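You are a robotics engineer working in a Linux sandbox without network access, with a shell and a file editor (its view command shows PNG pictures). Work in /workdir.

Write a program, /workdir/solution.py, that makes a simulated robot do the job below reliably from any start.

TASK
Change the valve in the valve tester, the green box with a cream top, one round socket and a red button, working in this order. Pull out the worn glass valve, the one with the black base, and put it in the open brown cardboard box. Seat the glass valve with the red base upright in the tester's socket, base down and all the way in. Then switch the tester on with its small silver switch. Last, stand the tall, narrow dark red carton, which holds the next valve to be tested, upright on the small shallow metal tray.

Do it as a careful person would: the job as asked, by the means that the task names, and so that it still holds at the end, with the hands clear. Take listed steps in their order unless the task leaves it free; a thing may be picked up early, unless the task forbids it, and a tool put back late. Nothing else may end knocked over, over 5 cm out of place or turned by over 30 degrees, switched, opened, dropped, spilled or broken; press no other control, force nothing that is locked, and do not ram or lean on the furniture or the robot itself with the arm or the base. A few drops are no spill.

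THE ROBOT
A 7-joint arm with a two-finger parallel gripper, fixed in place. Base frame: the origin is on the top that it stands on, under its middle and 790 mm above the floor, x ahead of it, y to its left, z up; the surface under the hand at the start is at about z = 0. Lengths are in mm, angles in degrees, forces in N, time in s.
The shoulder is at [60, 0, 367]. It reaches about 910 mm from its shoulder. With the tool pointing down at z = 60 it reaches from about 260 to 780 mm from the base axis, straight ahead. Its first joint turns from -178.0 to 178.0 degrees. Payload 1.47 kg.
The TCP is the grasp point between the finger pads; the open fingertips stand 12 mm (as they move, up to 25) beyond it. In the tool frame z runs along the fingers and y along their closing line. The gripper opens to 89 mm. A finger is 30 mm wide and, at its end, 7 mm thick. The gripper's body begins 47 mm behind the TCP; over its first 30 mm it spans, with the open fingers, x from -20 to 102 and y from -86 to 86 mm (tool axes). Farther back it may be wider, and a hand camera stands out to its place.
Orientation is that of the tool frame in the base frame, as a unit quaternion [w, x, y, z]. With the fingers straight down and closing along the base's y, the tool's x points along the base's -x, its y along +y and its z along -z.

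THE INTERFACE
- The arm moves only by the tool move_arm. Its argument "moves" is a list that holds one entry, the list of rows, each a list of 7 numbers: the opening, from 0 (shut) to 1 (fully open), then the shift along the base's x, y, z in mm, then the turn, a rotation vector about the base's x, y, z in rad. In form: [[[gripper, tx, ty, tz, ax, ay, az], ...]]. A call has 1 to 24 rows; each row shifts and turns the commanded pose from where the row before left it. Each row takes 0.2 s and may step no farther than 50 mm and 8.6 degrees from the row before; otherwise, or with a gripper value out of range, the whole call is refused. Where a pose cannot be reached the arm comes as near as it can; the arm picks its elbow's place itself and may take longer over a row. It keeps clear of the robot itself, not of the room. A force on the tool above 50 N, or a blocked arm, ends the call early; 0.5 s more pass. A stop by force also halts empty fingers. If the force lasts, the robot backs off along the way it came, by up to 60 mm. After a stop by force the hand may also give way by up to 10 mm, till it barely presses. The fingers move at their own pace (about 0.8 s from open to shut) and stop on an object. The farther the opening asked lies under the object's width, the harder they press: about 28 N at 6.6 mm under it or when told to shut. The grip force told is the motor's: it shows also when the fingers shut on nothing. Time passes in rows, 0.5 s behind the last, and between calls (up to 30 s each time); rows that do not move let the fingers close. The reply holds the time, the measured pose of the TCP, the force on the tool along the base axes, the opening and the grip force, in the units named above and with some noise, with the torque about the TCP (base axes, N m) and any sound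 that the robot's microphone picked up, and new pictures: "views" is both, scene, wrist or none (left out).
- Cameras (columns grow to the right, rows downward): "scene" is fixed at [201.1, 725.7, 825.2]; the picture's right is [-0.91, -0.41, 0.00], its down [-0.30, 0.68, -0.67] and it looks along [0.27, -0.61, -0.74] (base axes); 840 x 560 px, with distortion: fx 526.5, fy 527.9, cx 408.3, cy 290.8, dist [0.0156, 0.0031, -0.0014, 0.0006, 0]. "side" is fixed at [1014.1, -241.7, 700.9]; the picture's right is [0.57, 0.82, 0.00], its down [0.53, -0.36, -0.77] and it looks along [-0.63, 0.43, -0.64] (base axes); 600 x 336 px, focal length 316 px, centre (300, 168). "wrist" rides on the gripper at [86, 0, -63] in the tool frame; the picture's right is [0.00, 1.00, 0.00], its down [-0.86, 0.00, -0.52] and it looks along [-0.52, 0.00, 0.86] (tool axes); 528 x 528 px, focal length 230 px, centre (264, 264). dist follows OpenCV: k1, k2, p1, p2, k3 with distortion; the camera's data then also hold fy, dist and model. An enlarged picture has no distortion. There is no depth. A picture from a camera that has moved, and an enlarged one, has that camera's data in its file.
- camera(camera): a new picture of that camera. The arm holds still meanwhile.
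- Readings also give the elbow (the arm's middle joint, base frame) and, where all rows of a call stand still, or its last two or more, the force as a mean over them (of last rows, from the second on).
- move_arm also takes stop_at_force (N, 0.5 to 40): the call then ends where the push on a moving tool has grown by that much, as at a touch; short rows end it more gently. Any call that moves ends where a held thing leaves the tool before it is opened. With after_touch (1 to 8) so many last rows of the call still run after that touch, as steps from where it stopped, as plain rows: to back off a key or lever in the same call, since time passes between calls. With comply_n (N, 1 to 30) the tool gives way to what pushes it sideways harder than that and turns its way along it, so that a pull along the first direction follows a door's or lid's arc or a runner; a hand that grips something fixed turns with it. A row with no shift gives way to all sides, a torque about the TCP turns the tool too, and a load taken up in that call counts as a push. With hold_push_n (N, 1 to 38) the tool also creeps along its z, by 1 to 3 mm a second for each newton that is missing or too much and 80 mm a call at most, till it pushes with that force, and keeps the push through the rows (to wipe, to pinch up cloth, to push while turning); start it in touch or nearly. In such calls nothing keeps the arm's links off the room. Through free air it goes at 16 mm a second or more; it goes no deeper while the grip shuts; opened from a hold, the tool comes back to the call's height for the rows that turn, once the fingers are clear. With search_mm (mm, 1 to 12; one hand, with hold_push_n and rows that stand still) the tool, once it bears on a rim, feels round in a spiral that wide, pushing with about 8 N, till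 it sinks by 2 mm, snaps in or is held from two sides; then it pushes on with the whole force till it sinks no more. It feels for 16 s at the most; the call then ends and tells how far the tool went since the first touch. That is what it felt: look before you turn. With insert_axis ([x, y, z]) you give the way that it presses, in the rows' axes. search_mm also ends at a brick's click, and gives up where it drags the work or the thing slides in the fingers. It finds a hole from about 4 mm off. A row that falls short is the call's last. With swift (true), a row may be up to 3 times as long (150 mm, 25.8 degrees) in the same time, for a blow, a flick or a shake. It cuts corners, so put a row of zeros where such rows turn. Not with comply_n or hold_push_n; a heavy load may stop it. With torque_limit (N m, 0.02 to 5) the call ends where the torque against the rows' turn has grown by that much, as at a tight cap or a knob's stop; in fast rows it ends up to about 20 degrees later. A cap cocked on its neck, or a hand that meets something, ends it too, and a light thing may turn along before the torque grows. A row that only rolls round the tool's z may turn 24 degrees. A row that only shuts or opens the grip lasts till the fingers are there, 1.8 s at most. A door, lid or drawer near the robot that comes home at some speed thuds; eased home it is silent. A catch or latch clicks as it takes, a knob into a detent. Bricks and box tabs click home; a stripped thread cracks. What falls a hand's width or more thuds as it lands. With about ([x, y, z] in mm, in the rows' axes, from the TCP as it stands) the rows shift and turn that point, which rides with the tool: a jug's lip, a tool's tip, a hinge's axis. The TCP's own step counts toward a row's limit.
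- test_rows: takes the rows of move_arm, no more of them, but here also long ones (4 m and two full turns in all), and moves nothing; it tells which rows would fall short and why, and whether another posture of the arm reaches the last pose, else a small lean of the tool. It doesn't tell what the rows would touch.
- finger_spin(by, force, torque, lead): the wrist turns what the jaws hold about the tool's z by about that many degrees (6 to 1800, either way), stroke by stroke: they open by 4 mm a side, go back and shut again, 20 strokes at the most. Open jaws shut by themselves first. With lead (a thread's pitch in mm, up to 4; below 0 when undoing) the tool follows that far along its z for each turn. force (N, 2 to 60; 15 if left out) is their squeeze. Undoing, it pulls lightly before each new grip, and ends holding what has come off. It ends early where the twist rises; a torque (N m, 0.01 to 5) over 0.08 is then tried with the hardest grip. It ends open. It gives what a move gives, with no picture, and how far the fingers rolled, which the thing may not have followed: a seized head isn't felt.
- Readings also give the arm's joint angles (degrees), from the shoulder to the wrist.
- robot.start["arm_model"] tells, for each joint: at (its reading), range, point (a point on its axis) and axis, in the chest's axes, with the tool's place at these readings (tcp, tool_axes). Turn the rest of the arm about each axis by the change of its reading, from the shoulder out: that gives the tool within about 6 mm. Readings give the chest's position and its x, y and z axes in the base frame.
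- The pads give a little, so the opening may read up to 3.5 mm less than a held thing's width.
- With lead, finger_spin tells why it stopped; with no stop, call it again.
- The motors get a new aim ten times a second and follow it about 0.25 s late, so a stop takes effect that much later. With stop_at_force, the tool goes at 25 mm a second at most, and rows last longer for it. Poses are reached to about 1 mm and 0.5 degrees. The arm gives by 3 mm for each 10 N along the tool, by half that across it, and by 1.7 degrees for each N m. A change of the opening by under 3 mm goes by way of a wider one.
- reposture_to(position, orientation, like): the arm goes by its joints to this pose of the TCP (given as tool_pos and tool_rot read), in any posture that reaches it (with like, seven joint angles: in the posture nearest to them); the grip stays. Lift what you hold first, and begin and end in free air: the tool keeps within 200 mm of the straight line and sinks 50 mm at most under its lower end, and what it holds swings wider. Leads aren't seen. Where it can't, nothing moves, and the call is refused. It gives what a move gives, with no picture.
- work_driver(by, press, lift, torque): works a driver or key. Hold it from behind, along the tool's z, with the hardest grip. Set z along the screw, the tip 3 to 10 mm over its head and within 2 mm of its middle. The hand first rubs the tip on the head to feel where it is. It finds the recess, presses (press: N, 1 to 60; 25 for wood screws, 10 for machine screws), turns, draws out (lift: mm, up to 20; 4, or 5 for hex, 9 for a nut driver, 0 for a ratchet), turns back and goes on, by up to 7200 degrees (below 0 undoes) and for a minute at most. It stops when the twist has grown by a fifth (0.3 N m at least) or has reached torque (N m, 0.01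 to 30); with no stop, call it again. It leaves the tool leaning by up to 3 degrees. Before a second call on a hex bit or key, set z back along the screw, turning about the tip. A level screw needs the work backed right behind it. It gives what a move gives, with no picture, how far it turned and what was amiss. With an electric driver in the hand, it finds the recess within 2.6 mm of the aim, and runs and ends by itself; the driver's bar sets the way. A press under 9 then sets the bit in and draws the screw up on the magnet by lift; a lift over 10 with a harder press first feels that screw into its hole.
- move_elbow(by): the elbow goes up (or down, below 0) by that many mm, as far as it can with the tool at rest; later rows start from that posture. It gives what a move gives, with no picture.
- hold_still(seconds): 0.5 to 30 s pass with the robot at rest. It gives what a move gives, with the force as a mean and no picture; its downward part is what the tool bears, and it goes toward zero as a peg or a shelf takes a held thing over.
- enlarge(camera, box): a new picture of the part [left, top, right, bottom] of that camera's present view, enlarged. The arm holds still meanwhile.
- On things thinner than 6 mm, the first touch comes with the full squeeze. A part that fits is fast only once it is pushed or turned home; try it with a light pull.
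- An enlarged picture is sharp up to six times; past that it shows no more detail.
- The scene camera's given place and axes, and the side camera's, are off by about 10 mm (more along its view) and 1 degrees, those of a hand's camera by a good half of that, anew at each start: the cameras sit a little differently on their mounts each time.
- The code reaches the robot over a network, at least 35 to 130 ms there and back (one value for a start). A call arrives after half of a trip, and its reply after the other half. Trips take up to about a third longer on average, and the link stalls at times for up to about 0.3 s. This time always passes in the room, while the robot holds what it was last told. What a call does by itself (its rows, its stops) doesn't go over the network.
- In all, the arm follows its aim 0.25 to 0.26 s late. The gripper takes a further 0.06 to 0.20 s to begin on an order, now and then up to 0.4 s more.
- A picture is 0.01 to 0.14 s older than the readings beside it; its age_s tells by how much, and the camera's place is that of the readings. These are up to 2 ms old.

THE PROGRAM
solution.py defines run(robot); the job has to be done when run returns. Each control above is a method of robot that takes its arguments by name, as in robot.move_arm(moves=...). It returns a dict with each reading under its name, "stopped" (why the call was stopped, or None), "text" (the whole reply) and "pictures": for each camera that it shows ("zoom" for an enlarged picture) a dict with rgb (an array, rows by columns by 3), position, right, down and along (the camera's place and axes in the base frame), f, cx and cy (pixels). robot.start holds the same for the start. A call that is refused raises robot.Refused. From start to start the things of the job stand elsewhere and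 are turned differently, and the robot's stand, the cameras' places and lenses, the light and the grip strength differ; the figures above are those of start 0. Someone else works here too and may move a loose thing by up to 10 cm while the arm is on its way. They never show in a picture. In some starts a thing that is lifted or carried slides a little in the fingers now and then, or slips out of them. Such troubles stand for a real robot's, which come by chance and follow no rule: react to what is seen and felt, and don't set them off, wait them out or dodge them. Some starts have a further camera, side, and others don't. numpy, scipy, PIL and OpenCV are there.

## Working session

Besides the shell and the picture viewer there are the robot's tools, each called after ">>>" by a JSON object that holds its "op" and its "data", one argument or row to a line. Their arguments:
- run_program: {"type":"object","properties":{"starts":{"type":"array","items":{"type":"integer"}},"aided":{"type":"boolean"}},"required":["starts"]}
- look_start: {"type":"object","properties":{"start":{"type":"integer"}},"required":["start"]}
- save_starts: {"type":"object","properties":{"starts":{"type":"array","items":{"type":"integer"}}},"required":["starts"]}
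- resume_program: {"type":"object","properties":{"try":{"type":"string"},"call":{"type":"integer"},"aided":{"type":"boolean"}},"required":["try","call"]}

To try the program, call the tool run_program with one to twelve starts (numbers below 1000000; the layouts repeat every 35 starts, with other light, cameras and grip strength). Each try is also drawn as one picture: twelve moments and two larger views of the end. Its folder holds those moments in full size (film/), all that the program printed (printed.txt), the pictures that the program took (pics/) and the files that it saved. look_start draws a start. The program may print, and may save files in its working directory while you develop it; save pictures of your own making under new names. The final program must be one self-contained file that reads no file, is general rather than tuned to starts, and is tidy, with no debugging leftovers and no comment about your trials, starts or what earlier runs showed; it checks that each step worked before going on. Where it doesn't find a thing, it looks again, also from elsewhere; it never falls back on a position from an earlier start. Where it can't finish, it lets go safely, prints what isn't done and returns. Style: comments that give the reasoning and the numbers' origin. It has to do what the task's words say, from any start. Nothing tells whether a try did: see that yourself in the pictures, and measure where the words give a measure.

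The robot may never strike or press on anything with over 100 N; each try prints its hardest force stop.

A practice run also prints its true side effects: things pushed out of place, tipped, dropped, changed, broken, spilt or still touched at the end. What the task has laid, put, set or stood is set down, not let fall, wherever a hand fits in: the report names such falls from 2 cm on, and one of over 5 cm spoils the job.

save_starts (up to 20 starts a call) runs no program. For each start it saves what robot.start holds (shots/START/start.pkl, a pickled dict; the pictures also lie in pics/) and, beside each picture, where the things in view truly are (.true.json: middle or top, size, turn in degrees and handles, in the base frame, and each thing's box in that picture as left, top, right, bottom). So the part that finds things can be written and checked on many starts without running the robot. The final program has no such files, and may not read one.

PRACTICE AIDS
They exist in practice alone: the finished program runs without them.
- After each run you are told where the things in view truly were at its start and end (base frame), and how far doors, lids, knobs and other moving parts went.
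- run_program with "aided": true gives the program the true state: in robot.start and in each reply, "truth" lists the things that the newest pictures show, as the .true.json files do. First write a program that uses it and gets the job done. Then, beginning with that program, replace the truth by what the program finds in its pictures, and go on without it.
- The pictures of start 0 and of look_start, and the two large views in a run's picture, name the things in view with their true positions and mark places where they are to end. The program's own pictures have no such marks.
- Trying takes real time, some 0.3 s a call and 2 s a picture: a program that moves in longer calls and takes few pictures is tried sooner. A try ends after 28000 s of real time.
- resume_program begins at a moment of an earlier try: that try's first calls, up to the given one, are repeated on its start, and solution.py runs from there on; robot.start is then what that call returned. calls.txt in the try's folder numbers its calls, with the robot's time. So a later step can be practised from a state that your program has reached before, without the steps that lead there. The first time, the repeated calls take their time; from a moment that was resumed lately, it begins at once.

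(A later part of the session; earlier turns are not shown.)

>>> {"op": "run_program", "data": {
  "starts": [0,1,5,9,11,13,53,19],
  "aided": true
}}

```text
start 0: the program ran to its end; ended at 718 s after 358 calls; force stops 0; side effects: none; picture: runs/015_start0/film.png
truly, at the start (base frame, mm): power valve middle [732.0, -53.0, 105.0], turned -45.0 degrees; mailing carton middle [406.0, 449.0, 50.0], turned -66.0 degrees; power valve middle [515.0, 224.0, 41.0], turned -153.0 degrees; valve tester socket top [732.0, -53.0, 63.0], turned -135.0 degrees; valve tester power switch middle [753.0, 68.0, 72.0], turned to -0.0 degrees (shut 0.0, open 50.0); boxed power valve middle [625.0, 99.0, 48.0], turned 45.0 degrees; parts tray middle [691.0, 161.0, 7.0], turned -42.0 degrees; metronome pendulum catch middle [446.0, 148.0, 202.0], turned to -0.0 degrees (shut 0.0, open 70.0); soldering station heat knob middle [527.0, -209.0, 62.0], turned to 0.0 degrees (shut 0.0, open 270.0); jack plug with its wire hooked on middle [235.0, -128.0, 88.0], turned -135.0 degrees; soldering iron middle [412.0, 13.0, 43.0], turned -135.0 degrees; fume extractor fan wheel middle [432.0, -346.0, 115.0], turned to 0.0 degrees (shut 0.0, open 360.0); soldering station power switch middle [577.0, -155.0, 64.0], turned to -0.0 degrees (shut 0.0, open 50.0); solder wire dispenser middle [371.0, -102.0, 31.0], turned -135.0 degrees; metronome pendulum middle [440.0, 154.0, 131.0], turned to 0.0 degrees (shut -28.0, open 28.0); spring vice sprung jaw middle [218.0, -135.0, 77.0], slid to 0.5 (shut 0.0, open 16.0)
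truly, at the end (base frame, mm): power valve middle [411.0, 448.0, 47.0], turned 52.0 degrees; mailing carton middle [406.0, 449.0, 50.0], turned -66.0 degrees; power valve middle [730.0, -54.0, 105.0], turned 47.0 degrees; valve tester socket top [732.0, -53.0, 63.0], turned -135.0 degrees; valve tester power switch middle [760.0, 60.0, 72.0], turned to 49.5 degrees (shut 0.0, open 50.0); boxed power valve middle [691.0, 161.0, 50.0], turned 124.0 degrees; parts tray middle [691.0, 161.0, 7.0], turned -42.0 degrees; battery meter test button middle [724.0, 229.0, 29.0], slid to -0.0 (shut 0.0, open 2.0); valve tester test button middle [714.0, 36.0, 63.0], slid to -0.0 (shut 0.0, open 2.0); battery meter middle [764.0, 227.0, 22.0], turned -135.0 degrees; radio microphone pack middle [650.0, 290.0, 28.0], turned -135.0 degrees; valve tester middle [735.0, -14.0, 39.0], turned -135.0 degrees; radio microphone pack middle [700.0, 340.0, 28.0], turned -135.0 degrees; metronome pendulum catch middle [446.0, 148.0, 202.0], turned to -0.0 degrees (shut 0.0, open 70.0); metronome middle [471.0, 123.0, 105.0], turned -135.0 degrees; metronome pendulum middle [440.0, 154.0, 131.0], turned to 0.0 degrees (shut -28.0, open 28.0)
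truly, parts that move: valve tester power switch turns from 0 (shut) to 50 (open) degrees: -0 at the start, -0 to 50 on the way, 49.5 at the end; metronome pendulum catch turns from 0 (shut) to 70 (open) degrees: -0 at the start, -0 to -0 on the way, -0 at the end; soldering station heat knob turns from 0 (shut) to 270 (open) degrees: 0 at the start, 0 to 0 on the way, 0 at the end; fume extractor fan wheel turns from 0 (shut) to 360 (open) degrees: 0 at the start, 0 to 0 on the way, 0 at the end; soldering station power switch turns from 0 (shut) to 50 (open) degrees: -0 at the start, -0 to -0 on the way, -0 at the end; metronome pendulum turns from -28 (shut) to 28 (open) degrees: 0 at the start, 0 to 0 on the way, 0 at the end; spring vice sprung jaw slides from 0 (shut) to 16 (open) mm: 0.5 at the start, 0.5 to 0.5 on the way, 0.5 at the end; metronome winding key turns from 0 (shut) to 360 (open) degrees: -0 at the start, -0 to -0 on the way, -0 at the end
Trying again: the dark red carton slipped out of the fingers
Trying again: the metal tray has shifted
Trying again: the metal tray is no longer where it was
Trying again: the metal tray is no longer where it was
Trying again: the dark red carton is no longer where it was
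Trying again: the metal tray is no longer where it was
All steps are done.

start 1: the program ran to its end; ended at 310 s after 157 calls; force stops 0; side effects: none; picture: runs/015_start1/film.png
truly, at the start (base frame, mm): power valve middle [732.0, -53.0, 105.0], turned -45.0 degrees; mailing carton middle [430.0, 479.0, 50.0], turned -64.0 degrees; power valve middle [322.0, 342.0, 41.0], turned 58.0 degrees; valve tester socket top [732.0, -53.0, 63.0], turned -135.0 degrees; valve tester power switch middle [753.0, 68.0, 72.0], turned to -0.0 degrees (shut 0.0, open 50.0); boxed power valve middle [593.0, 222.0, 48.0], turned -59.0 degrees; parts tray middle [691.0, 161.0, 7.0], turned -42.0 degrees; fume extractor fan wheel middle [432.0, -346.0, 115.0], turned to 0.0 degrees (shut 0.0, open 360.0); jack plug with its wire hooked on middle [235.0, -128.0, 88.0], turned -135.0 degrees; spring vice sprung jaw middle [218.0, -135.0, 77.0], slid to 0.5 (shut 0.0, open 16.0); fume extractor middle [431.0, -346.0, 101.0], turned -135.0 degrees; soldering station heat knob middle [527.0, -209.0, 62.0], turned to 0.0 degrees (shut 0.0, open 270.0); solder wire dispenser middle [371.0, -102.0, 31.0], turned -135.0 degrees; soldering station power switch middle [577.0, -155.0, 64.0], turned to -0.0 degrees (shut 0.0, open 50.0); fume extractor power switch middle [423.0, -274.0, 17.0], turned to -0.0 degrees (shut 0.0, open 50.0); metronome pendulum catch middle [446.0, 148.0, 202.0], turned to -0.0 degrees (shut 0.0, open 70.0)
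truly, at the end (base frame, mm): power valve middle [444.0, 484.0, 21.0], turned -54.0 degrees; mailing carton middle [430.0, 479.0, 50.0], turned -64.0 degrees; power valve middle [732.0, -52.0, 105.0], turned -50.0 degrees; valve tester socket top [732.0, -53.0, 63.0], turned -135.0 degrees; valve tester power switch middle [760.0, 60.0, 72.0], turned to 50.0 degrees (shut 0.0, open 50.0); boxed power valve middle [692.0, 163.0, 50.0], turned -46.0 degrees; parts tray middle [691.0, 161.0, 7.0], turned -42.0 degrees; battery meter test button middle [724.0, 229.0, 29.0], slid to -0.0 (shut 0.0, open 2.0); valve tester test button middle [714.0, 36.0, 63.0], slid to -0.0 (shut 0.0, open 2.0); battery meter middle [764.0, 227.0, 22.0], turned -135.0 degrees; radio microphone pack middle [650.0, 290.0, 28.0], turned -135.0 degrees; valve tester middle [735.0, -14.0, 39.0], turned -135.0 degrees; radio microphone pack middle [700.0, 340.0, 28.0], turned -135.0 degrees; metronome pendulum catch middle [446.0, 148.0, 202.0], turned to -0.0 degrees (shut 0.0, open 70.0); metronome middle [471.0, 123.0, 105.0], turned -135.0 degrees; pack charger power switch middle [907.0, 182.0, 42.0], turned to -0.0 degrees (shut 0.0, open 50.0)
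truly, parts that move: valve tester power switch turns from 0 (shut) to 50 (open) degrees: -0 at the start, -0 to 50 on the way, 50 at the end; fume extractor fan wheel turns from 0 (shut) to 360 (open) degrees: 0 at the start, 0 to 0 on the way, 0 at the end; spring vice sprung jaw slides from 0 (shut) to 16 (open) mm: 0.5 at the start, 0.5 to 0.5 on the way, 0.5 at the end; soldering station heat knob turns from 0 (shut) to 270 (open) degrees: 0 at the start, 0 to 0 on the way, 0 at the end; soldering station power switch turns from 0 (shut) to 50 (open) degrees: -0 at the start, -0 to -0 on the way, -0 at the end; fume extractor power switch turns from 0 (shut) to 50 (open) degrees: -0 at the start, -0 to -0 on the way, -0 at the end; metronome pendulum catch turns from 0 (shut) to 70 (open) degrees: -0 at the start, -0 to -0 on the way, -0 at the end; cable tag printer power switch turns from 0 (shut) to 50 (open) degrees: -0 at the start, -0 to -0 on the way, -0 at the end
Trying again: the valve with the black base slipped out of the fingers
Trying again: the hand has no room to take the valve with the black base
All steps are done.

start 5: the program ran to its end; ended at 397 s after 206 calls; force stops 0; side effects: none; picture: runs/015_start5/film.png
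truly, at the start (base frame, mm): power valve middle [732.0, -53.0, 105.0], turned -45.0 degrees; mailing carton middle [456.0, 472.0, 50.0], turned 14.0 degrees; power valve middle [517.0, 205.0, 41.0], turned 63.0 degrees; valve tester socket top [732.0, -53.0, 63.0], turned -135.0 degrees; valve tester power switch middle [753.0, 68.0, 72.0], turned to -0.0 degrees (shut 0.0, open 50.0); boxed power valve middle [589.0, 18.0, 48.0], turned 9.0 degrees; parts tray middle [691.0, 161.0, 7.0], turned -42.0 degrees; metronome pendulum catch middle [446.0, 148.0, 202.0], turned to -0.0 degrees (shut 0.0, open 70.0); metronome pendulum middle [440.0, 154.0, 131.0], turned to 0.0 degrees (shut -28.0, open 28.0); metronome middle [471.0, 123.0, 105.0], turned -135.0 degrees; metronome winding key middle [424.0, 71.0, 40.0], turned to -0.0 degrees (shut 0.0, open 360.0); soldering iron middle [412.0, 13.0, 43.0], turned -135.0 degrees; jack plug with its wire hooked on middle [235.0, -128.0, 88.0], turned -135.0 degrees; solder wire dispenser middle [371.0, -102.0, 31.0], turned -135.0 degrees; spring vice sprung jaw middle [218.0, -135.0, 77.0], slid to 0.5 (shut 0.0, open 16.0); soldering iron cord middle [581.0, -77.0, 11.0]
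truly, at the end (base frame, mm): power valve middle [622.0, 26.0, 38.0], turned 26.0 degrees; mailing carton middle [456.0, 472.0, 50.0], turned 14.0 degrees; power valve middle [517.0, 205.0, 41.0], turned 63.0 degrees; valve tester socket top [732.0, -53.0, 63.0], turned -135.0 degrees; valve tester power switch middle [753.0, 68.0, 72.0], turned to -0.0 degrees (shut 0.0, open 50.0); boxed power valve middle [588.0, 17.0, 48.0], turned 7.0 degrees; parts tray middle [691.0, 161.0, 7.0], turned -42.0 degrees; solder wire dispenser middle [371.0, -102.0, 31.0], turned -135.0 degrees; soldering iron middle [412.0, 13.0, 43.0], turned -135.0 degrees; jack plug with its wire hooked on middle [235.0, -128.0, 88.0], turned -135.0 degrees; spring vice sprung jaw middle [218.0, -135.0, 77.0], slid to 0.5 (shut 0.0, open 16.0); metronome winding key middle [424.0, 71.0, 40.0], turned to -0.0 degrees (shut 0.0, open 360.0); soldering station heat knob middle [527.0, -209.0, 62.0], turned to 0.0 degrees (shut 0.0, open 270.0); metronome pendulum catch middle [446.0, 148.0, 202.0], turned to -0.0 degrees (shut 0.0, open 70.0); soldering station power switch middle [577.0, -155.0, 64.0], turned to -0.0 degrees (shut 0.0, open 50.0); metronome pendulum middle [440.0, 154.0, 131.0], turned to 0.0 degrees (shut -28.0, open 28.0)
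truly, parts that move: valve tester power switch turns from 0 (shut) to 50 (open) degrees: -0 at the start, -0 to -0 on the way, -0 at the end; metronome pendulum catch turns from 0 (shut) to 70 (open) degrees: -0 at the start, -0 to -0 on the way, -0 at the end; metronome pendulum turns from -28 (shut) to 28 (open) degrees: 0 at the start, 0 to 0 on the way, 0 at the end; metronome winding key turns from 0 (shut) to 360 (open) degrees: -0 at the start, -0 to -0 on the way, -0 at the end; spring vice sprung jaw slides from 0 (shut) to 16 (open) mm: 0.5 at the start, 0.5 to 0.5 on the way, 0.5 at the end; soldering station heat knob turns from 0 (shut) to 270 (open) degrees: 0 at the start, 0 to 0 on the way, 0 at the end; soldering station power switch turns from 0 (shut) to 50 (open) degrees: -0 at the start, -0 to -0 on the way, -0 at the end; valve tester test button slides from 0 (shut) to 2 (open) mm: -0 at the start, -0 to -0 on the way, -0 at the end
Trying again: the valve with the black base slipped out of the fingers
Trying again: stopped in row 5: the force on the tool changed by as much as was asked; the commanded pose now lies on the row's line, as far along as the tool got
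Trying again: stopped in row 5: the force on the tool changed by as much as was asked; the commanded pose now lies on the row's line, as far along as the tool got
Trying again: stopped in row 6: the force on the tool changed by as much as was asked; the commanded pose now lies on the row's line, as far along as the tool got
Trying again: stopped in row 5: the force on the tool changed by as much as was asked; the commanded pose now lies on the row's line, as far along as the tool got
Trying again: stopped in row 5: the force on the tool changed by as much as was asked; the commanded pose now lies on the row's line, as far along as the tool got
Trying again: stopped in row 5: the force on the tool changed by as much as was asked; the commanded pose now lies on the row's line, as far along as the tool got
Trying again: stopped in row 5: the force on the tool changed by as much as was asked; the commanded pose now lies on the row's line, as far along as the tool got
Not done: putting the worn valve in the box; seating the new valve; switching the tester on; standing the carton on the tray

start 9: the program ran to its end; ended at 554 s after 304 calls; force stops 0; side effects: none; picture: runs/015_start9/film.png
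truly, at the start (base frame, mm): power valve middle [767.0, -17.0, 105.0], turned -45.0 degrees; mailing carton middle [390.0, 382.0, 50.0], turned -117.0 degrees; power valve middle [525.0, 275.0, 41.0], turned 106.0 degrees; valve tester socket top [767.0, -17.0, 63.0], turned -135.0 degrees; valve tester power switch middle [788.0, 103.0, 72.0], turned to -0.0 degrees (shut 0.0, open 50.0); boxed power valve middle [649.0, 251.0, 48.0], turned -169.0 degrees; parts tray middle [726.0, 196.0, 7.0], turned -42.0 degrees; fume extractor fan wheel middle [467.0, -311.0, 115.0], turned to 0.0 degrees (shut 0.0, open 360.0); jack plug with its wire hooked on middle [270.0, -92.0, 88.0], turned -135.0 degrees; spring vice sprung jaw middle [254.0, -100.0, 77.0], slid to 0.5 (shut 0.0, open 16.0); fume extractor middle [467.0, -311.0, 101.0], turned -135.0 degrees; solder wire dispenser middle [406.0, -67.0, 31.0], turned -135.0 degrees; soldering station heat knob middle [563.0, -173.0, 62.0], turned to 0.0 degrees (shut 0.0, open 270.0); fume extractor power switch middle [458.0, -239.0, 17.0], turned to -0.0 degrees (shut 0.0, open 50.0); cable tag printer power switch middle [317.0, -376.0, 87.0], turned to -0.0 degrees (shut 0.0, open 50.0); soldering station power switch middle [612.0, -119.0, 64.0], turned to -0.0 degrees (shut 0.0, open 50.0)
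truly, at the end (base frame, mm): power valve middle [391.0, 378.0, 47.0], turned 15.0 degrees; mailing carton middle [390.0, 382.0, 50.0], turned -117.0 degrees; power valve middle [601.0, 80.0, 15.0], turned 98.0 degrees; valve tester socket top [767.0, -17.0, 63.0], turned -135.0 degrees; valve tester power switch middle [788.0, 103.0, 72.0], turned to -0.0 degrees (shut 0.0, open 50.0); boxed power valve middle [649.0, 251.0, 48.0], turned -169.0 degrees; parts tray middle [726.0, 196.0, 7.0], turned -42.0 degrees; metronome pendulum catch middle [481.0, 184.0, 202.0], turned to -0.0 degrees (shut 0.0, open 70.0); metronome pendulum middle [476.0, 189.0, 131.0], turned to 0.0 degrees (shut -28.0, open 28.0); metronome middle [507.0, 158.0, 105.0], turned -135.0 degrees; soldering iron middle [447.0, 48.0, 43.0], turned -135.0 degrees; metronome winding key middle [459.0, 106.0, 40.0], turned to -0.0 degrees (shut 0.0, open 360.0); valve tester test button middle [750.0, 71.0, 63.0], slid to -0.0 (shut 0.0, open 2.0); soldering iron cord middle [616.0, -41.0, 11.0]; soldering station power switch middle [612.0, -119.0, 64.0], turned to -0.0 degrees (shut 0.0, open 50.0); valve tester middle [771.0, 22.0, 39.0], turned -135.0 degrees
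truly, parts that move: valve tester power switch turns from 0 (shut) to 50 (open) degrees: -0 at the start, -0 to -0 on the way, -0 at the end; fume extractor fan wheel turns from 0 (shut) to 360 (open) degrees: 0 at the start, 0 to 0 on the way, 0 at the end; spring vice sprung jaw slides from 0 (shut) to 16 (open) mm: 0.5 at the start, 0.5 to 0.5 on the way, 0.5 at the end; soldering station heat knob turns from 0 (shut) to 270 (open) degrees: 0 at the start, 0 to 0 on the way, 0 at the end; fume extractor power switch turns from 0 (shut) to 50 (open) degrees: -0 at the start, -0 to -0 on the way, -0 at the end; cable tag printer power switch turns from 0 (shut) to 50 (open) degrees: -0 at the start, -0 to -0 on the way, -0 at the end; soldering station power switch turns from 0 (shut) to 50 (open) degrees: -0 at the start, -0 to -0 on the way, -0 at the end; metronome pendulum catch turns from 0 (shut) to 70 (open) degrees: -0 at the start, -0 to -0 on the way, -0 at the end
Trying again: the valve with the red base slipped out of the fingers
Not done: seating the new valve; switching the tester on; standing the carton on the tray

start 11: the program ran to its end; ended at 621 s after 333 calls; force stops 0; side effects: valvebox tipped; picture: runs/015_start11/film.png
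truly, at the start (base frame, mm): power valve middle [732.0, -53.0, 105.0], turned -45.0 degrees; mailing carton middle [397.0, 440.0, 50.0], turned -83.0 degrees; power valve middle [565.0, 297.0, 41.0], turned -151.0 degrees; valve tester socket top [732.0, -53.0, 63.0], turned -135.0 degrees; valve tester power switch middle [753.0, 68.0, 72.0], turned to -0.0 degrees (shut 0.0, open 50.0); boxed power valve middle [559.0, 75.0, 48.0], turned -60.0 degrees; parts tray middle [667.0, 130.0, 7.0], turned -53.0 degrees; metronome pendulum catch middle [446.0, 148.0, 202.0], turned to -0.0 degrees (shut 0.0, open 70.0); metronome pendulum middle [440.0, 154.0, 131.0], turned to 0.0 degrees (shut -28.0, open 28.0)
truly, at the end (base frame, mm): power valve middle [402.0, 435.0, 47.0], turned 51.0 degrees; mailing carton middle [397.0, 440.0, 50.0], turned -83.0 degrees; power valve middle [734.0, -53.0, 105.0], turned 144.0 degrees; valve tester socket top [732.0, -53.0, 63.0], turned -135.0 degrees; valve tester power switch middle [760.0, 60.0, 72.0], turned to 50.0 degrees (shut 0.0, open 50.0); boxed power valve middle [577.0, 198.0, 19.0], turned -158.0 degrees; parts tray middle [667.0, 130.0, 7.0], turned -53.0 degrees; metronome pendulum catch middle [446.0, 148.0, 202.0], turned to -0.0 degrees (shut 0.0, open 70.0); metronome pendulum middle [440.0, 154.0, 131.0], turned to -0.0 degrees (shut -28.0, open 28.0); metronome middle [471.0, 123.0, 105.0], turned -135.0 degrees; radio microphone pack middle [650.0, 290.0, 28.0], turned -135.0 degrees; radio microphone pack middle [597.0, 343.0, 28.0], turned -135.0 degrees; battery meter test button middle [724.0, 229.0, 29.0], slid to -0.0 (shut 0.0, open 2.0); metronome winding key middle [424.0, 71.0, 40.0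], turned to -0.0 degrees (shut 0.0, open 360.0); radio microphone pack middle [700.0, 340.0, 28.0], turned -135.0 degrees; radio microphone pack middle [647.0, 393.0, 28.0], turned -135.0 degrees
truly, parts that move: valve tester power switch turns from 0 (shut) to 50 (open) degrees: -0 at the start, -0 to 50 on the way, 50 at the end; metronome pendulum catch turns from 0 (shut) to 70 (open) degrees: -0 at the start, -0 to -0 on the way, -0 at the end; metronome pendulum turns from -28 (shut) to 28 (open) degrees: 0 at the start, 0 to 0 on the way, -0 at the end; metronome winding key turns from 0 (shut) to 360 (open) degrees: -0 at the start, -0 to -0 on the way, -0 at the end; soldering station power switch turns from 0 (shut) to 50 (open) degrees: -0 at the start, -0 to -0 on the way, -0 at the end; soldering station heat knob turns from 0 (shut) to 270 (open) degrees: 0 at the start, 0 to 0 on the way, 0 at the end; valve tester test button slides from 0 (shut) to 2 (open) mm: -0 at the start, -0 to -0 on the way, -0 at the end; battery meter test button slides from 0 (shut) to 2 (open) mm: -0 at the start, -0 to -0 on the way, -0 at the end
Trying again: the dark red carton slipped out of the fingers
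Trying again: the dark red carton slipped out of the fingers
Trying again: the dark red carton slipped out of the fingers
Not done: standing the carton on the tray

start 13: the program ran to its end; ended at 354 s after 185 calls; force stops 0; side effects: none; picture: runs/015_start13/film.png
truly, at the start (base frame, mm): power valve middle [732.0, -53.0, 105.0], turned -45.0 degrees; mailing carton middle [425.0, 452.0, 50.0], turned -175.0 degrees; power valve middle [581.0, 249.0, 41.0], turned -104.0 degrees; valve tester socket top [732.0, -53.0, 63.0], turned -135.0 degrees; valve tester power switch middle [753.0, 68.0, 72.0], turned to -0.0 degrees (shut 0.0, open 50.0); boxed power valve middle [558.0, 62.0, 48.0], turned -46.0 degrees; parts tray middle [691.0, 161.0, 7.0], turned -42.0 degrees; metronome pendulum catch middle [446.0, 148.0, 202.0], turned to -0.0 degrees (shut 0.0, open 70.0); metronome pendulum middle [440.0, 154.0, 131.0], turned to 0.0 degrees (shut -28.0, open 28.0); soldering iron middle [412.0, 13.0, 43.0], turned -135.0 degrees; soldering station power switch middle [577.0, -155.0, 64.0], turned to -0.0 degrees (shut 0.0, open 50.0); soldering station heat knob middle [527.0, -209.0, 62.0], turned to 0.0 degrees (shut 0.0, open 270.0); metronome winding key middle [424.0, 71.0, 40.0], turned to -0.0 degrees (shut 0.0, open 360.0); solder wire dispenser middle [371.0, -102.0, 31.0], turned -135.0 degrees; metronome middle [471.0, 123.0, 105.0], turned -135.0 degrees; jack plug with its wire hooked on middle [235.0, -128.0, 88.0], turned -135.0 degrees
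truly, at the end (base frame, mm): power valve middle [421.0, 449.0, 47.0], turned 51.0 degrees; mailing carton middle [425.0, 452.0, 50.0], turned -175.0 degrees; power valve middle [732.0, -53.0, 105.0], turned -179.0 degrees; valve tester socket top [732.0, -53.0, 63.0], turned -135.0 degrees; valve tester power switch middle [760.0, 60.0, 72.0], turned to 49.5 degrees (shut 0.0, open 50.0); boxed power valve middle [692.0, 161.0, 50.0], turned -46.0 degrees; parts tray middle [691.0, 161.0, 7.0], turned -42.0 degrees; battery meter test button middle [724.0, 229.0, 29.0], slid to -0.0 (shut 0.0, open 2.0); valve tester test button middle [714.0, 36.0, 63.0], slid to -0.0 (shut 0.0, open 2.0); battery meter middle [764.0, 227.0, 22.0], turned -135.0 degrees; radio microphone pack middle [650.0, 290.0, 28.0], turned -135.0 degrees; valve tester middle [735.0, -14.0, 39.0], turned -135.0 degrees; radio microphone pack middle [700.0, 340.0, 28.0], turned -135.0 degrees; metronome pendulum catch middle [446.0, 148.0, 202.0], turned to -0.0 degrees (shut 0.0, open 70.0); metronome middle [471.0, 123.0, 105.0], turned -135.0 degrees; metronome pendulum middle [440.0, 154.0, 131.0], turned to 0.0 degrees (shut -28.0, open 28.0)
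truly, parts that move: valve tester power switch turns from 0 (shut) to 50 (open) degrees: -0 at the start, -0 to 50 on the way, 49.5 at the end; metronome pendulum catch turns from 0 (shut) to 70 (open) degrees: -0 at the start, -0 to -0 on the way, -0 at the end; metronome pendulum turns from -28 (shut) to 28 (open) degrees: 0 at the start, 0 to 0 on the way, 0 at the end; soldering station power switch turns from 0 (shut) to 50 (open) degrees: -0 at the start, -0 to -0 on the way, -0 at the end; soldering station heat knob turns from 0 (shut) to 270 (open) degrees: 0 at the start, 0 to 0 on the way, 0 at the end; metronome winding key turns from 0 (shut) to 360 (open) degrees: -0 at the start, -0 to -0 on the way, -0 at the end; valve tester test button slides from 0 (shut) to 2 (open) mm: -0 at the start, -0 to -0 on the way, -0 at the end; battery meter test button slides from 0 (shut) to 2 (open) mm: -0 at the start, -0 to -0 on the way, -0 at the end
Trying again: the dark red carton slipped out of the fingers
All steps are done.

start 53: the program ran to its end; ended at 366 s after 183 calls; force stops 0; side effects: none; picture: runs/015_start53/film.png
truly, at the start (base frame, mm): power valve middle [732.0, -53.0, 105.0], turned -45.0 degrees; mailing carton middle [452.0, 504.0, 50.0], turned 87.0 degrees; power valve middle [527.0, 257.0, 41.0], turned -14.0 degrees; valve tester socket top [732.0, -53.0, 63.0], turned -135.0 degrees; valve tester power switch middle [753.0, 68.0, 72.0], turned to -0.0 degrees (shut 0.0, open 50.0); boxed power valve middle [604.0, 112.0, 48.0], turned 52.0 degrees; parts tray middle [691.0, 161.0, 7.0], turned -42.0 degrees; metronome pendulum catch middle [446.0, 148.0, 202.0], turned to -0.0 degrees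 (shut 0.0, open 70.0); metronome pendulum middle [440.0, 154.0, 131.0], turned to 0.0 degrees (shut -28.0, open 28.0); metronome middle [471.0, 123.0, 105.0], turned -135.0 degrees; soldering iron middle [412.0, 13.0, 43.0], turned -135.0 degrees; metronome winding key middle [424.0, 71.0, 40.0], turned to -0.0 degrees (shut 0.0, open 360.0); soldering station power switch middle [577.0, -155.0, 64.0], turned to -0.0 degrees (shut 0.0, open 50.0); valve tester test button middle [714.0, 36.0, 63.0], slid to -0.0 (shut 0.0, open 2.0); soldering iron cord middle [581.0, -77.0, 11.0]; soldering station heat knob middle [527.0, -209.0, 62.0], turned to 0.0 degrees (shut 0.0, open 270.0)
truly, at the end (base frame, mm): power valve middle [451.0, 496.0, 47.0], turned 33.0 degrees; mailing carton middle [452.0, 504.0, 50.0], turned 87.0 degrees; power valve middle [732.0, -52.0, 105.0], turned -116.0 degrees; valve tester socket top [732.0, -53.0, 63.0], turned -135.0 degrees; valve tester power switch middle [760.0, 60.0, 72.0], turned to 50.0 degrees (shut 0.0, open 50.0); boxed power valve middle [691.0, 162.0, 50.0], turned 134.0 degrees; parts tray middle [691.0, 161.0, 7.0], turned -42.0 degrees; battery meter test button middle [724.0, 229.0, 29.0], slid to -0.0 (shut 0.0, open 2.0); valve tester test button middle [714.0, 36.0, 63.0], slid to -0.0 (shut 0.0, open 2.0); battery meter middle [764.0, 227.0, 22.0], turned -135.0 degrees; radio microphone pack middle [650.0, 290.0, 28.0], turned -135.0 degrees; valve tester middle [735.0, -14.0, 39.0], turned -135.0 degrees; radio microphone pack middle [700.0, 340.0, 28.0], turned -135.0 degrees; metronome pendulum catch middle [446.0, 148.0, 202.0], turned to -0.0 degrees (shut 0.0, open 70.0); metronome middle [471.0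, 123.0, 105.0], turned -135.0 degrees; metronome pendulum middle [440.0, 154.0, 131.0], turned to 0.0 degrees (shut -28.0, open 28.0)
truly, parts that move: valve tester power switch turns from 0 (shut) to 50 (open) degrees: -0 at the start, -0 to 50 on the way, 50 at the end; metronome pendulum catch turns from 0 (shut) to 70 (open) degrees: -0 at the start, -0 to -0 on the way, -0 at the end; metronome pendulum turns from -28 (shut) to 28 (open) degrees: 0 at the start, 0 to 0 on the way, 0 at the end; metronome winding key turns from 0 (shut) to 360 (open) degrees: -0 at the start, -0 to -0 on the way, -0 at the end; soldering station power switch turns from 0 (shut) to 50 (open) degrees: -0 at the start, -0 to -0 on the way, -0 at the end; valve tester test button slides from 0 (shut) to 2 (open) mm: -0 at the start, -0 to -0 on the way, -0 at the end; soldering station heat knob turns from 0 (shut) to 270 (open) degrees: 0 at the start, 0 to 0 on the way, 0 at the end; battery meter test button slides from 0 (shut) to 2 (open) mm: -0 at the start, -0 to -0 on the way, -0 at the end
Trying again: the valve with the red base slipped out of the fingers
Trying again: the valve with the red base has shifted
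All steps are done.

start 19: the program ran to its end; ended at 280 s after 157 calls; force stops 0; side effects: none; picture: runs/015_start19/film.png
truly, at the start (base frame, mm): power valve middle [769.0, -51.0, 101.0], turned 10.0 degrees; mailing carton middle [382.0, 464.0, 50.0], turned 49.0 degrees; power valve middle [621.0, 109.0, 41.0], turned -92.0 degrees; valve tester socket top [732.0, -53.0, 63.0], turned -135.0 degrees; valve tester power switch middle [753.0, 68.0, 72.0], turned to -0.0 degrees (shut 0.0, open 50.0); boxed power valve middle [444.0, 265.0, 48.0], turned -79.0 degrees; parts tray middle [691.0, 161.0, 7.0], turned -42.0 degrees; metronome pendulum catch middle [446.0, 148.0, 202.0], turned to -0.0 degrees (shut 0.0, open 70.0); metronome pendulum middle [440.0, 154.0, 131.0], turned to 0.0 degrees (shut -28.0, open 28.0); metronome middle [471.0, 123.0, 105.0], turned -135.0 degrees; metronome winding key middle [424.0, 71.0, 40.0], turned to -0.0 degrees (shut 0.0, open 360.0); radio microphone pack middle [597.0, 343.0, 28.0], turned -135.0 degrees; radio microphone pack middle [650.0, 290.0, 28.0], turned -135.0 degrees
truly, at the end (base frame, mm): power valve middle [367.0, 467.0, 47.0], turned 92.0 degrees; mailing carton middle [382.0, 464.0, 50.0], turned 49.0 degrees; power valve middle [732.0, -54.0, 105.0], turned -81.0 degrees; valve tester socket top [732.0, -53.0, 63.0], turned -135.0 degrees; valve tester power switch middle [760.0, 60.0, 72.0], turned to 50.0 degrees (shut 0.0, open 50.0); boxed power valve middle [692.0, 160.0, 50.0], turned -46.0 degrees; parts tray middle [691.0, 161.0, 7.0], turned -42.0 degrees; battery meter test button middle [724.0, 229.0, 29.0], slid to -0.0 (shut 0.0, open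 2.0); valve tester test button middle [714.0, 36.0, 63.0], slid to -0.0 (shut 0.0, open 2.0); battery meter middle [764.0, 227.0, 22.0], turned -135.0 degrees; radio microphone pack middle [650.0, 290.0, 28.0], turned -135.0 degrees; valve tester middle [735.0, -14.0, 39.0], turned -135.0 degrees; radio microphone pack middle [700.0, 340.0, 28.0], turned -135.0 degrees; metronome pendulum catch middle [446.0, 148.0, 202.0], turned to -0.0 degrees (shut 0.0, open 70.0); metronome middle [471.0, 123.0, 105.0], turned -135.0 degrees; metronome pendulum middle [440.0, 154.0, 131.0], turned to 0.0 degrees (shut -28.0, open 28.0)
truly, parts that move: valve tester power switch turns from 0 (shut) to 50 (open) degrees: -0 at the start, -0 to 50 on the way, 50 at the end; metronome pendulum catch turns from 0 (shut) to 70 (open) degrees: -0 at the start, -0 to -0 on the way, -0 at the end; metronome pendulum turns from -28 (shut) to 28 (open) degrees: 0 at the start, 0 to 0 on the way, 0 at the end; metronome winding key turns from 0 (shut) to 360 (open) degrees: -0 at the start, -0 to -0 on the way, -0 at the end; soldering station power switch turns from 0 (shut) to 50 (open) degrees: -0 at the start, -0 to -0 on the way, -0 at the end; soldering station heat knob turns from 0 (shut) to 270 (open) degrees: 0 at the start, 0 to 0 on the way, 0 at the end; valve tester test button slides from 0 (shut) to 2 (open) mm: -0 at the start, -0 to -0 on the way, -0 at the end; battery meter test button slides from 0 (shut) to 2 (open) mm: -0 at the start, -0 to -0 on the way, -0 at the end
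Trying again: the valve with the red base slipped out of the fingers
All steps are done.
```

```bash
cd /workdir; cat > dev/after.sh <<'EOF'
#!/bin/bash
# trace from the first trouble on
sed -n '/PRINT/,$p' /workdir/runs/$1/trace.txt | grep -v back_off | sed 's/the force on the tool changed by as much as was asked; the commanded pos[^[]*/F /; s/  */ /g' | cut -c1-${3:-170} | head -${2:-60}
EOF
chmod +x dev/after.sh; dev/after.sh 015_start0 75; echo ======; dev/after.sh 015_start5 22
```

```text
PRINT Trying again: the dark red carton slipped out of the fingers
 fit 0.82 Carton[573.9 106.1 19. ] y0 t90 err[-0.2 0.3 0. ] tt90
 fit 0.82 Carton[573.9 106. 19. ] y0 t90 err[-0.2 0.3 0. ] tt90
 fit 0.82 Carton[573.9 106.1 19. ] y0 t90 err[-0.2 0.3 0. ] tt90
 fit 0.82 Carton[563.7 200.5 19. ] y0 t90 err[-0.2 0.3 0. ] tt90
 fit 0.82 Carton[563.7 200.5 19. ] y0 t90 err[-0.2 0.3 0. ] tt90
 fit 0.82 Carton[563.7 200.5 19. ] y0 t90 err[-0.2 0.3 0. ] tt90
[128-127 t247 c3.0] recognise(Carton, Plan) -> Carton[563.7 200.5 19. ] y0 t90 err[-0.2 0.3 0. ] tt90 
[128-127 t247 c0.2] plan_take(Carton[563.7 200.5 19. ] y0 t90, Tray[689.3 161.4 0. ] y138 t0) -> (inf, None) 
[128-127 t247 c1.3] plan_take(Carton[563.7 200.5 19. ] y0 t90, Bench[568.8 153.3 0. ] y0 t0) -> (112.74, [567. 170.7 31.2 -83.8 20. ]) 
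 fit 0.97 Carton[563.7 199.9 19. ] y0 t90 err[-0.2 -0.3 0. ] tt90
[129-129 t263 c0.1] confirm(Carton) -> [-0.1 -0.6 0. ] 
[128-139 t277 c0.2] take(Carton, [567. 170.7 31.2 -83.8 20. ]) -> None 
 STOP 142 stopped in row 7: F [586.4, 210.3, 45.0] [-0.1, -0.1, 1.0] 37.9
[142-143 t287 c0.0] lower([586.6 211.1 31.4 -39.7 20.2], Bench[568.8 153.3 0. ] y0 t0) -> False [-0.3 -0.7 13.6] gap 6
 STOP 146 stopped in row 7: F [588.4, 210.7, 45.3] [1.1, 0.2, -0.2] 37.9
[146-147 t294 c0.0] lower([586.6 211.1 31.4 -39.7 20.2], Bench[568.8 153.3 0. ] y0 t0) -> False [ 1.5 0.5 14. ] gap 6
 STOP 150 stopped in row 7: F [588.2, 209.4, 45.0] [1.1, -0.5, -0.4] 37.9
[150-151 t302 c0.0] lower([588.9 209.2 31.4 -39.7 20.2], Bench[568.8 153.3 0. ] y0 t0) -> False [-2.2 1.3 13.6] gap 6
 STOP 157 stopped in row 2: F [583.6, 212.7, 31.3] [-0.2, 0.7, 0.6] 37.9
[154-158 t313 c0.0] lower([584.3 213. 31.4 -39.7 20.2], Bench[568.8 153.3 0. ] y0 t0) -> True [-0.7 -0.3 -0.1] gap 6
[140-160 t315 c3.9] put(Bench[568.8 153.3 0. ] y0 t0) -> None 
 fit 0.86 Carton[633.4 172. 19. ] y0 t90 err[-0.1 0.3 0. ] tt90
 fit 0.85 Carton[633.5 171.9 19. ] y0 t90 err[0. 0.2 0. ] tt90
 fit 0.85 Carton[633.4 171.9 19. ] y0 t90 err[-0.1 0.3 0. ] tt90
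 fit 0.86 Carton[560.4 232.7 19. ] y0 t90 err[-0.1 0.3 0. ] tt90
 fit 0.85 Carton[560.4 232.7 19. ] y0 t90 err[-0.1 0.3 0. ] tt90
 fit 0.85 Carton[560.5 232.6 19. ] y0 t90 err[0. 0.2 0. ] tt90
[173-172 t335 c2.3] recognise(Carton, Plan) -> Carton[633.4 172. 19. ] y0 t90 err[-0.1 0.3 0. ] tt90 
[173-172 t335 c0.2] plan_take(Carton[633.4 172. 19. ] y0 t90, Tray[689.3 161.4 0. ] y138 t0) -> (40.41, [579.6 216.7 43.1 140.3 -25. ]) 
 fit 0.97 Carton[633.4 171.4 19. ] y0 t90 err[-0. -0.1 0. ] tt90
[174-174 t347 c0.1] confirm(Carton) -> [-0. -0.5 0. ] 
[173-181 t358 c0.1] take(Carton, [579.6 216.7 43.1 140.3 -25. ]) -> None 
 fit 0.78 Tray[695.7 157. 0. ] y138 t0 err[ 4.7 -4. 0. ] tt0
[184-184 t368 c0.1] confirm(Tray) -> ! 
[182-184 t368 c2.6] put(Tray[689.3 161.4 0. ] y138 t0) -> ! 
PRINT Trying again: the metal tray has shifted
 fit 0.41 Tray[700.5 153. 0. ] y138 t0 err[ 9.5 -8. 0. ] tt0
[187-187 t372 c0.1] confirm(Tray) -> ! 
[186-187 t372 c0.1] put(Tray[695.7 157. 0. ] y138 t0) -> ! 
PRINT Trying again: the metal tray is no longer where it was
 fit 0.86 Tray[689.9 160.6 0. ] y138 t0 err[-1.1 -0.4 0. ] tt0
 fit 0.47 Tray[857.5 109.5 0. ] y135 t0 err[166.5 -51.5 0. ] tt0
[199-198 t387 c3.0] recognise(Tray, Plan) -> Tray[689.9 160.6 0. ] y138 t0 err[-1.1 -0.4 0. ] tt0 
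 fit 0.51 Tray[686.4 165.5 0. ] y138 t0 err[-4.6 4.5 0. ] tt0
[200-200 t398 c0.1] confirm(Tray) -> [-3.5 4.9 0. ] 
 STOP 206 stopped in row 3: F [668.2, 148.2, 72.5] [-0.2, -0.8, 0.9] 38.1
[202-207 t409 c0.0] lower([669.1 148.3 72.2 44.8 64.8], Tray[686.4 165.5 0. ] y138 t0) -> True [-0.8 -0.1 0.3] gap 7
 fit 0.95 Carton[685.4 166. 2.1] y-135 t0 err[-0.5 -0.2 -0.4] tt0
[210-210 t412 c0.1] confirm(Carton) -> [-0.8 0.4 0. ] 
 fit 0.46 Tray[686.2 166. 0. ] y138 t0 err[-4.8 5. 0. ] tt0
[211-211 t414 c0.1] confirm(Tray) -> ! 
[199-211 t414 c0.4] put(Tray[689.9 160.6 0. ] y138 t0) -> ! 
PRINT Trying again: the metal tray is no longer where it was
[224-223 t430 c4.0] recognise(Tray, Plan) -> None 
 fit 0.43 Tray[857.1 124.1 0. ] y45 t0 err[166.1 -36.9 0. ] tt0
[234-233 t454 c1.8] recognise(Tray, Plan) -> None 
[244-243 t475 c2.2] recognise(Tray, Plan) -> None 
[250-249 t495 c0.8] recognise(Tray, Plan) -> None 
[256-255 t510 c1.0] recognise(Tray, Plan) -> None 
[266-265 t527 c2.3] recognise(Tray, Plan) -> None 
[276-275 t547 c3.7] recognise(Tray, Plan) -> None 
 fit 0.50 Tray[857.5 123.7 0. ] y45 t0 err[166.5 -37.3 -0. ] tt0
[286-285 t570 c2.2] recognise(Tray, Plan) -> Tray[857.5 123.7 0. ] y45 t0 err[166.5 -37.3 -0. ] tt0 
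[286-285 t570 c0.2] plan_take(Carton[685.4 166. 2.1] y-135 t0, Tray[857.5 123.7 0. ] y45 t0) -> (8.75, [685.6 165.8 69.1 -45.2 28. ]) 
 fit 0.97 Carton[685.4 166. 2.1] y-135 t0 err[-0.5 -0.2 -0.4] tt0
[287-287 t580 c0.1] confirm(Carton) -> [-0. -0. 0.] 
 fit 0.33 Carton[685.7 165.9 2.1] y-135 t0 err[-0.2 -0.3 -0.4] tt0
[292-292 t588 c0.1] confirm(Carton) -> ! 
[286-292 t588 c0.2] take(Carton, [685.6 165.8 69.1 -45.2 28. ]) -> ! 
PRINT Trying again: the dark red carton is no longer where it was
 fit 0.99 Carton[686.3 166. 0. ] y45 t0 err[ 0.3 0. -2.5] tt0
[305-304 t606 c0.7] recognise(Carton, Plan) -> Carton[686.3 166. 0. ] y45 t0 err[ 0.3 0. -2.5] tt0 
[305-304 t606 c0.2] plan_take(Carton[686.3 166. 0. ] y45 t0, Tray[857.5 123.7 0. ] y45 t0) -> (16.74, [686.3 166. 67. -44.8 28. ]) 
 fit 0.97 Carton[685. 166.2 0. ] y46 t0 err[-1. 0.2 -2.5] tt0
======
PRINT Trying again: the valve with the black base slipped out of the fingers
[58-57 t127 c4.8] recognise(WornValve, Plan) -> None 
 fit 0.34 WornValve[621.5 31.5 0. ] y0 t0 err[-0.5 5.5 2.5] tt156
[68-67 t150 c0.8] recognise(WornValve, Plan) -> None 
 fit 0.36 WornValve[381.7 -80.5 0. ] y0 t0 err[-240.3 -106.5 2.5] tt156
[74-73 t165 c0.6] recognise(WornValve, Plan) -> None 
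 fit 0.30 WornValve[741.4 287.9 15.5] y0 t90 err[254.2 55.4 -25.5] tt0
[84-83 t184 c1.1] recognise(WornValve, Plan) -> None 
[90-89 t203 c0.1] recognise(WornValve, Plan) -> None 
 fit 0.50 WornValve[357.8 425.8 21.5] y0 t90 err[-127.6 195.5 -19.5] tt0
 fit 0.38 WornValve[353.9 439.7 21.5] y0 t90 err[-135.2 205.3 -19.5] tt0
[100-99 t218 c1.0] recognise(WornValve, Plan) -> None 
[110-109 t240 c0.6] recognise(WornValve, Plan) -> None 
 fit 0.33 WornValve[620.2 31.1 0. ] y0 t0 err[-1.8 5.1 2.5] tt156
[120-119 t260 c0.7] recognise(WornValve, Plan) -> None 
 fit 0.46 WornValve[380.6 -79.2 0. ] y0 t0 err[-241.4 -105.2 2.5] tt156
[130-129 t279 c1.7] recognise(WornValve, Plan) -> WornValve[380.6 -79.2 0. ] y0 t0 err[-241.4 -105.2 2.5] tt156 
[130-129 t279 c0.2] plan_take(WornValve[380.6 -79.2 0. ] y0 t0, Box[453.8 474.3 0. ] y14 t0) -> (0.54, [380.6 -79.2 53. -13.9 10. ]) 
 fit 0.21 WornValve[377.2 -84.7 0. ] y0 t0 err[-244.8 -110.7 2.5] tt156
[131-132 t290 c0.1] confirm(WornValve) -> [0. 0. 0.] 
 STOP 135 stopped in row 5: F [380.3, -80.1, 82.2] [-2.0, 0.9, 2.2] 53.8
[130-136 t296 c0.2] take(WornValve, [380.6 -79.2 53. -13.9 10. ]) -> ! 
```

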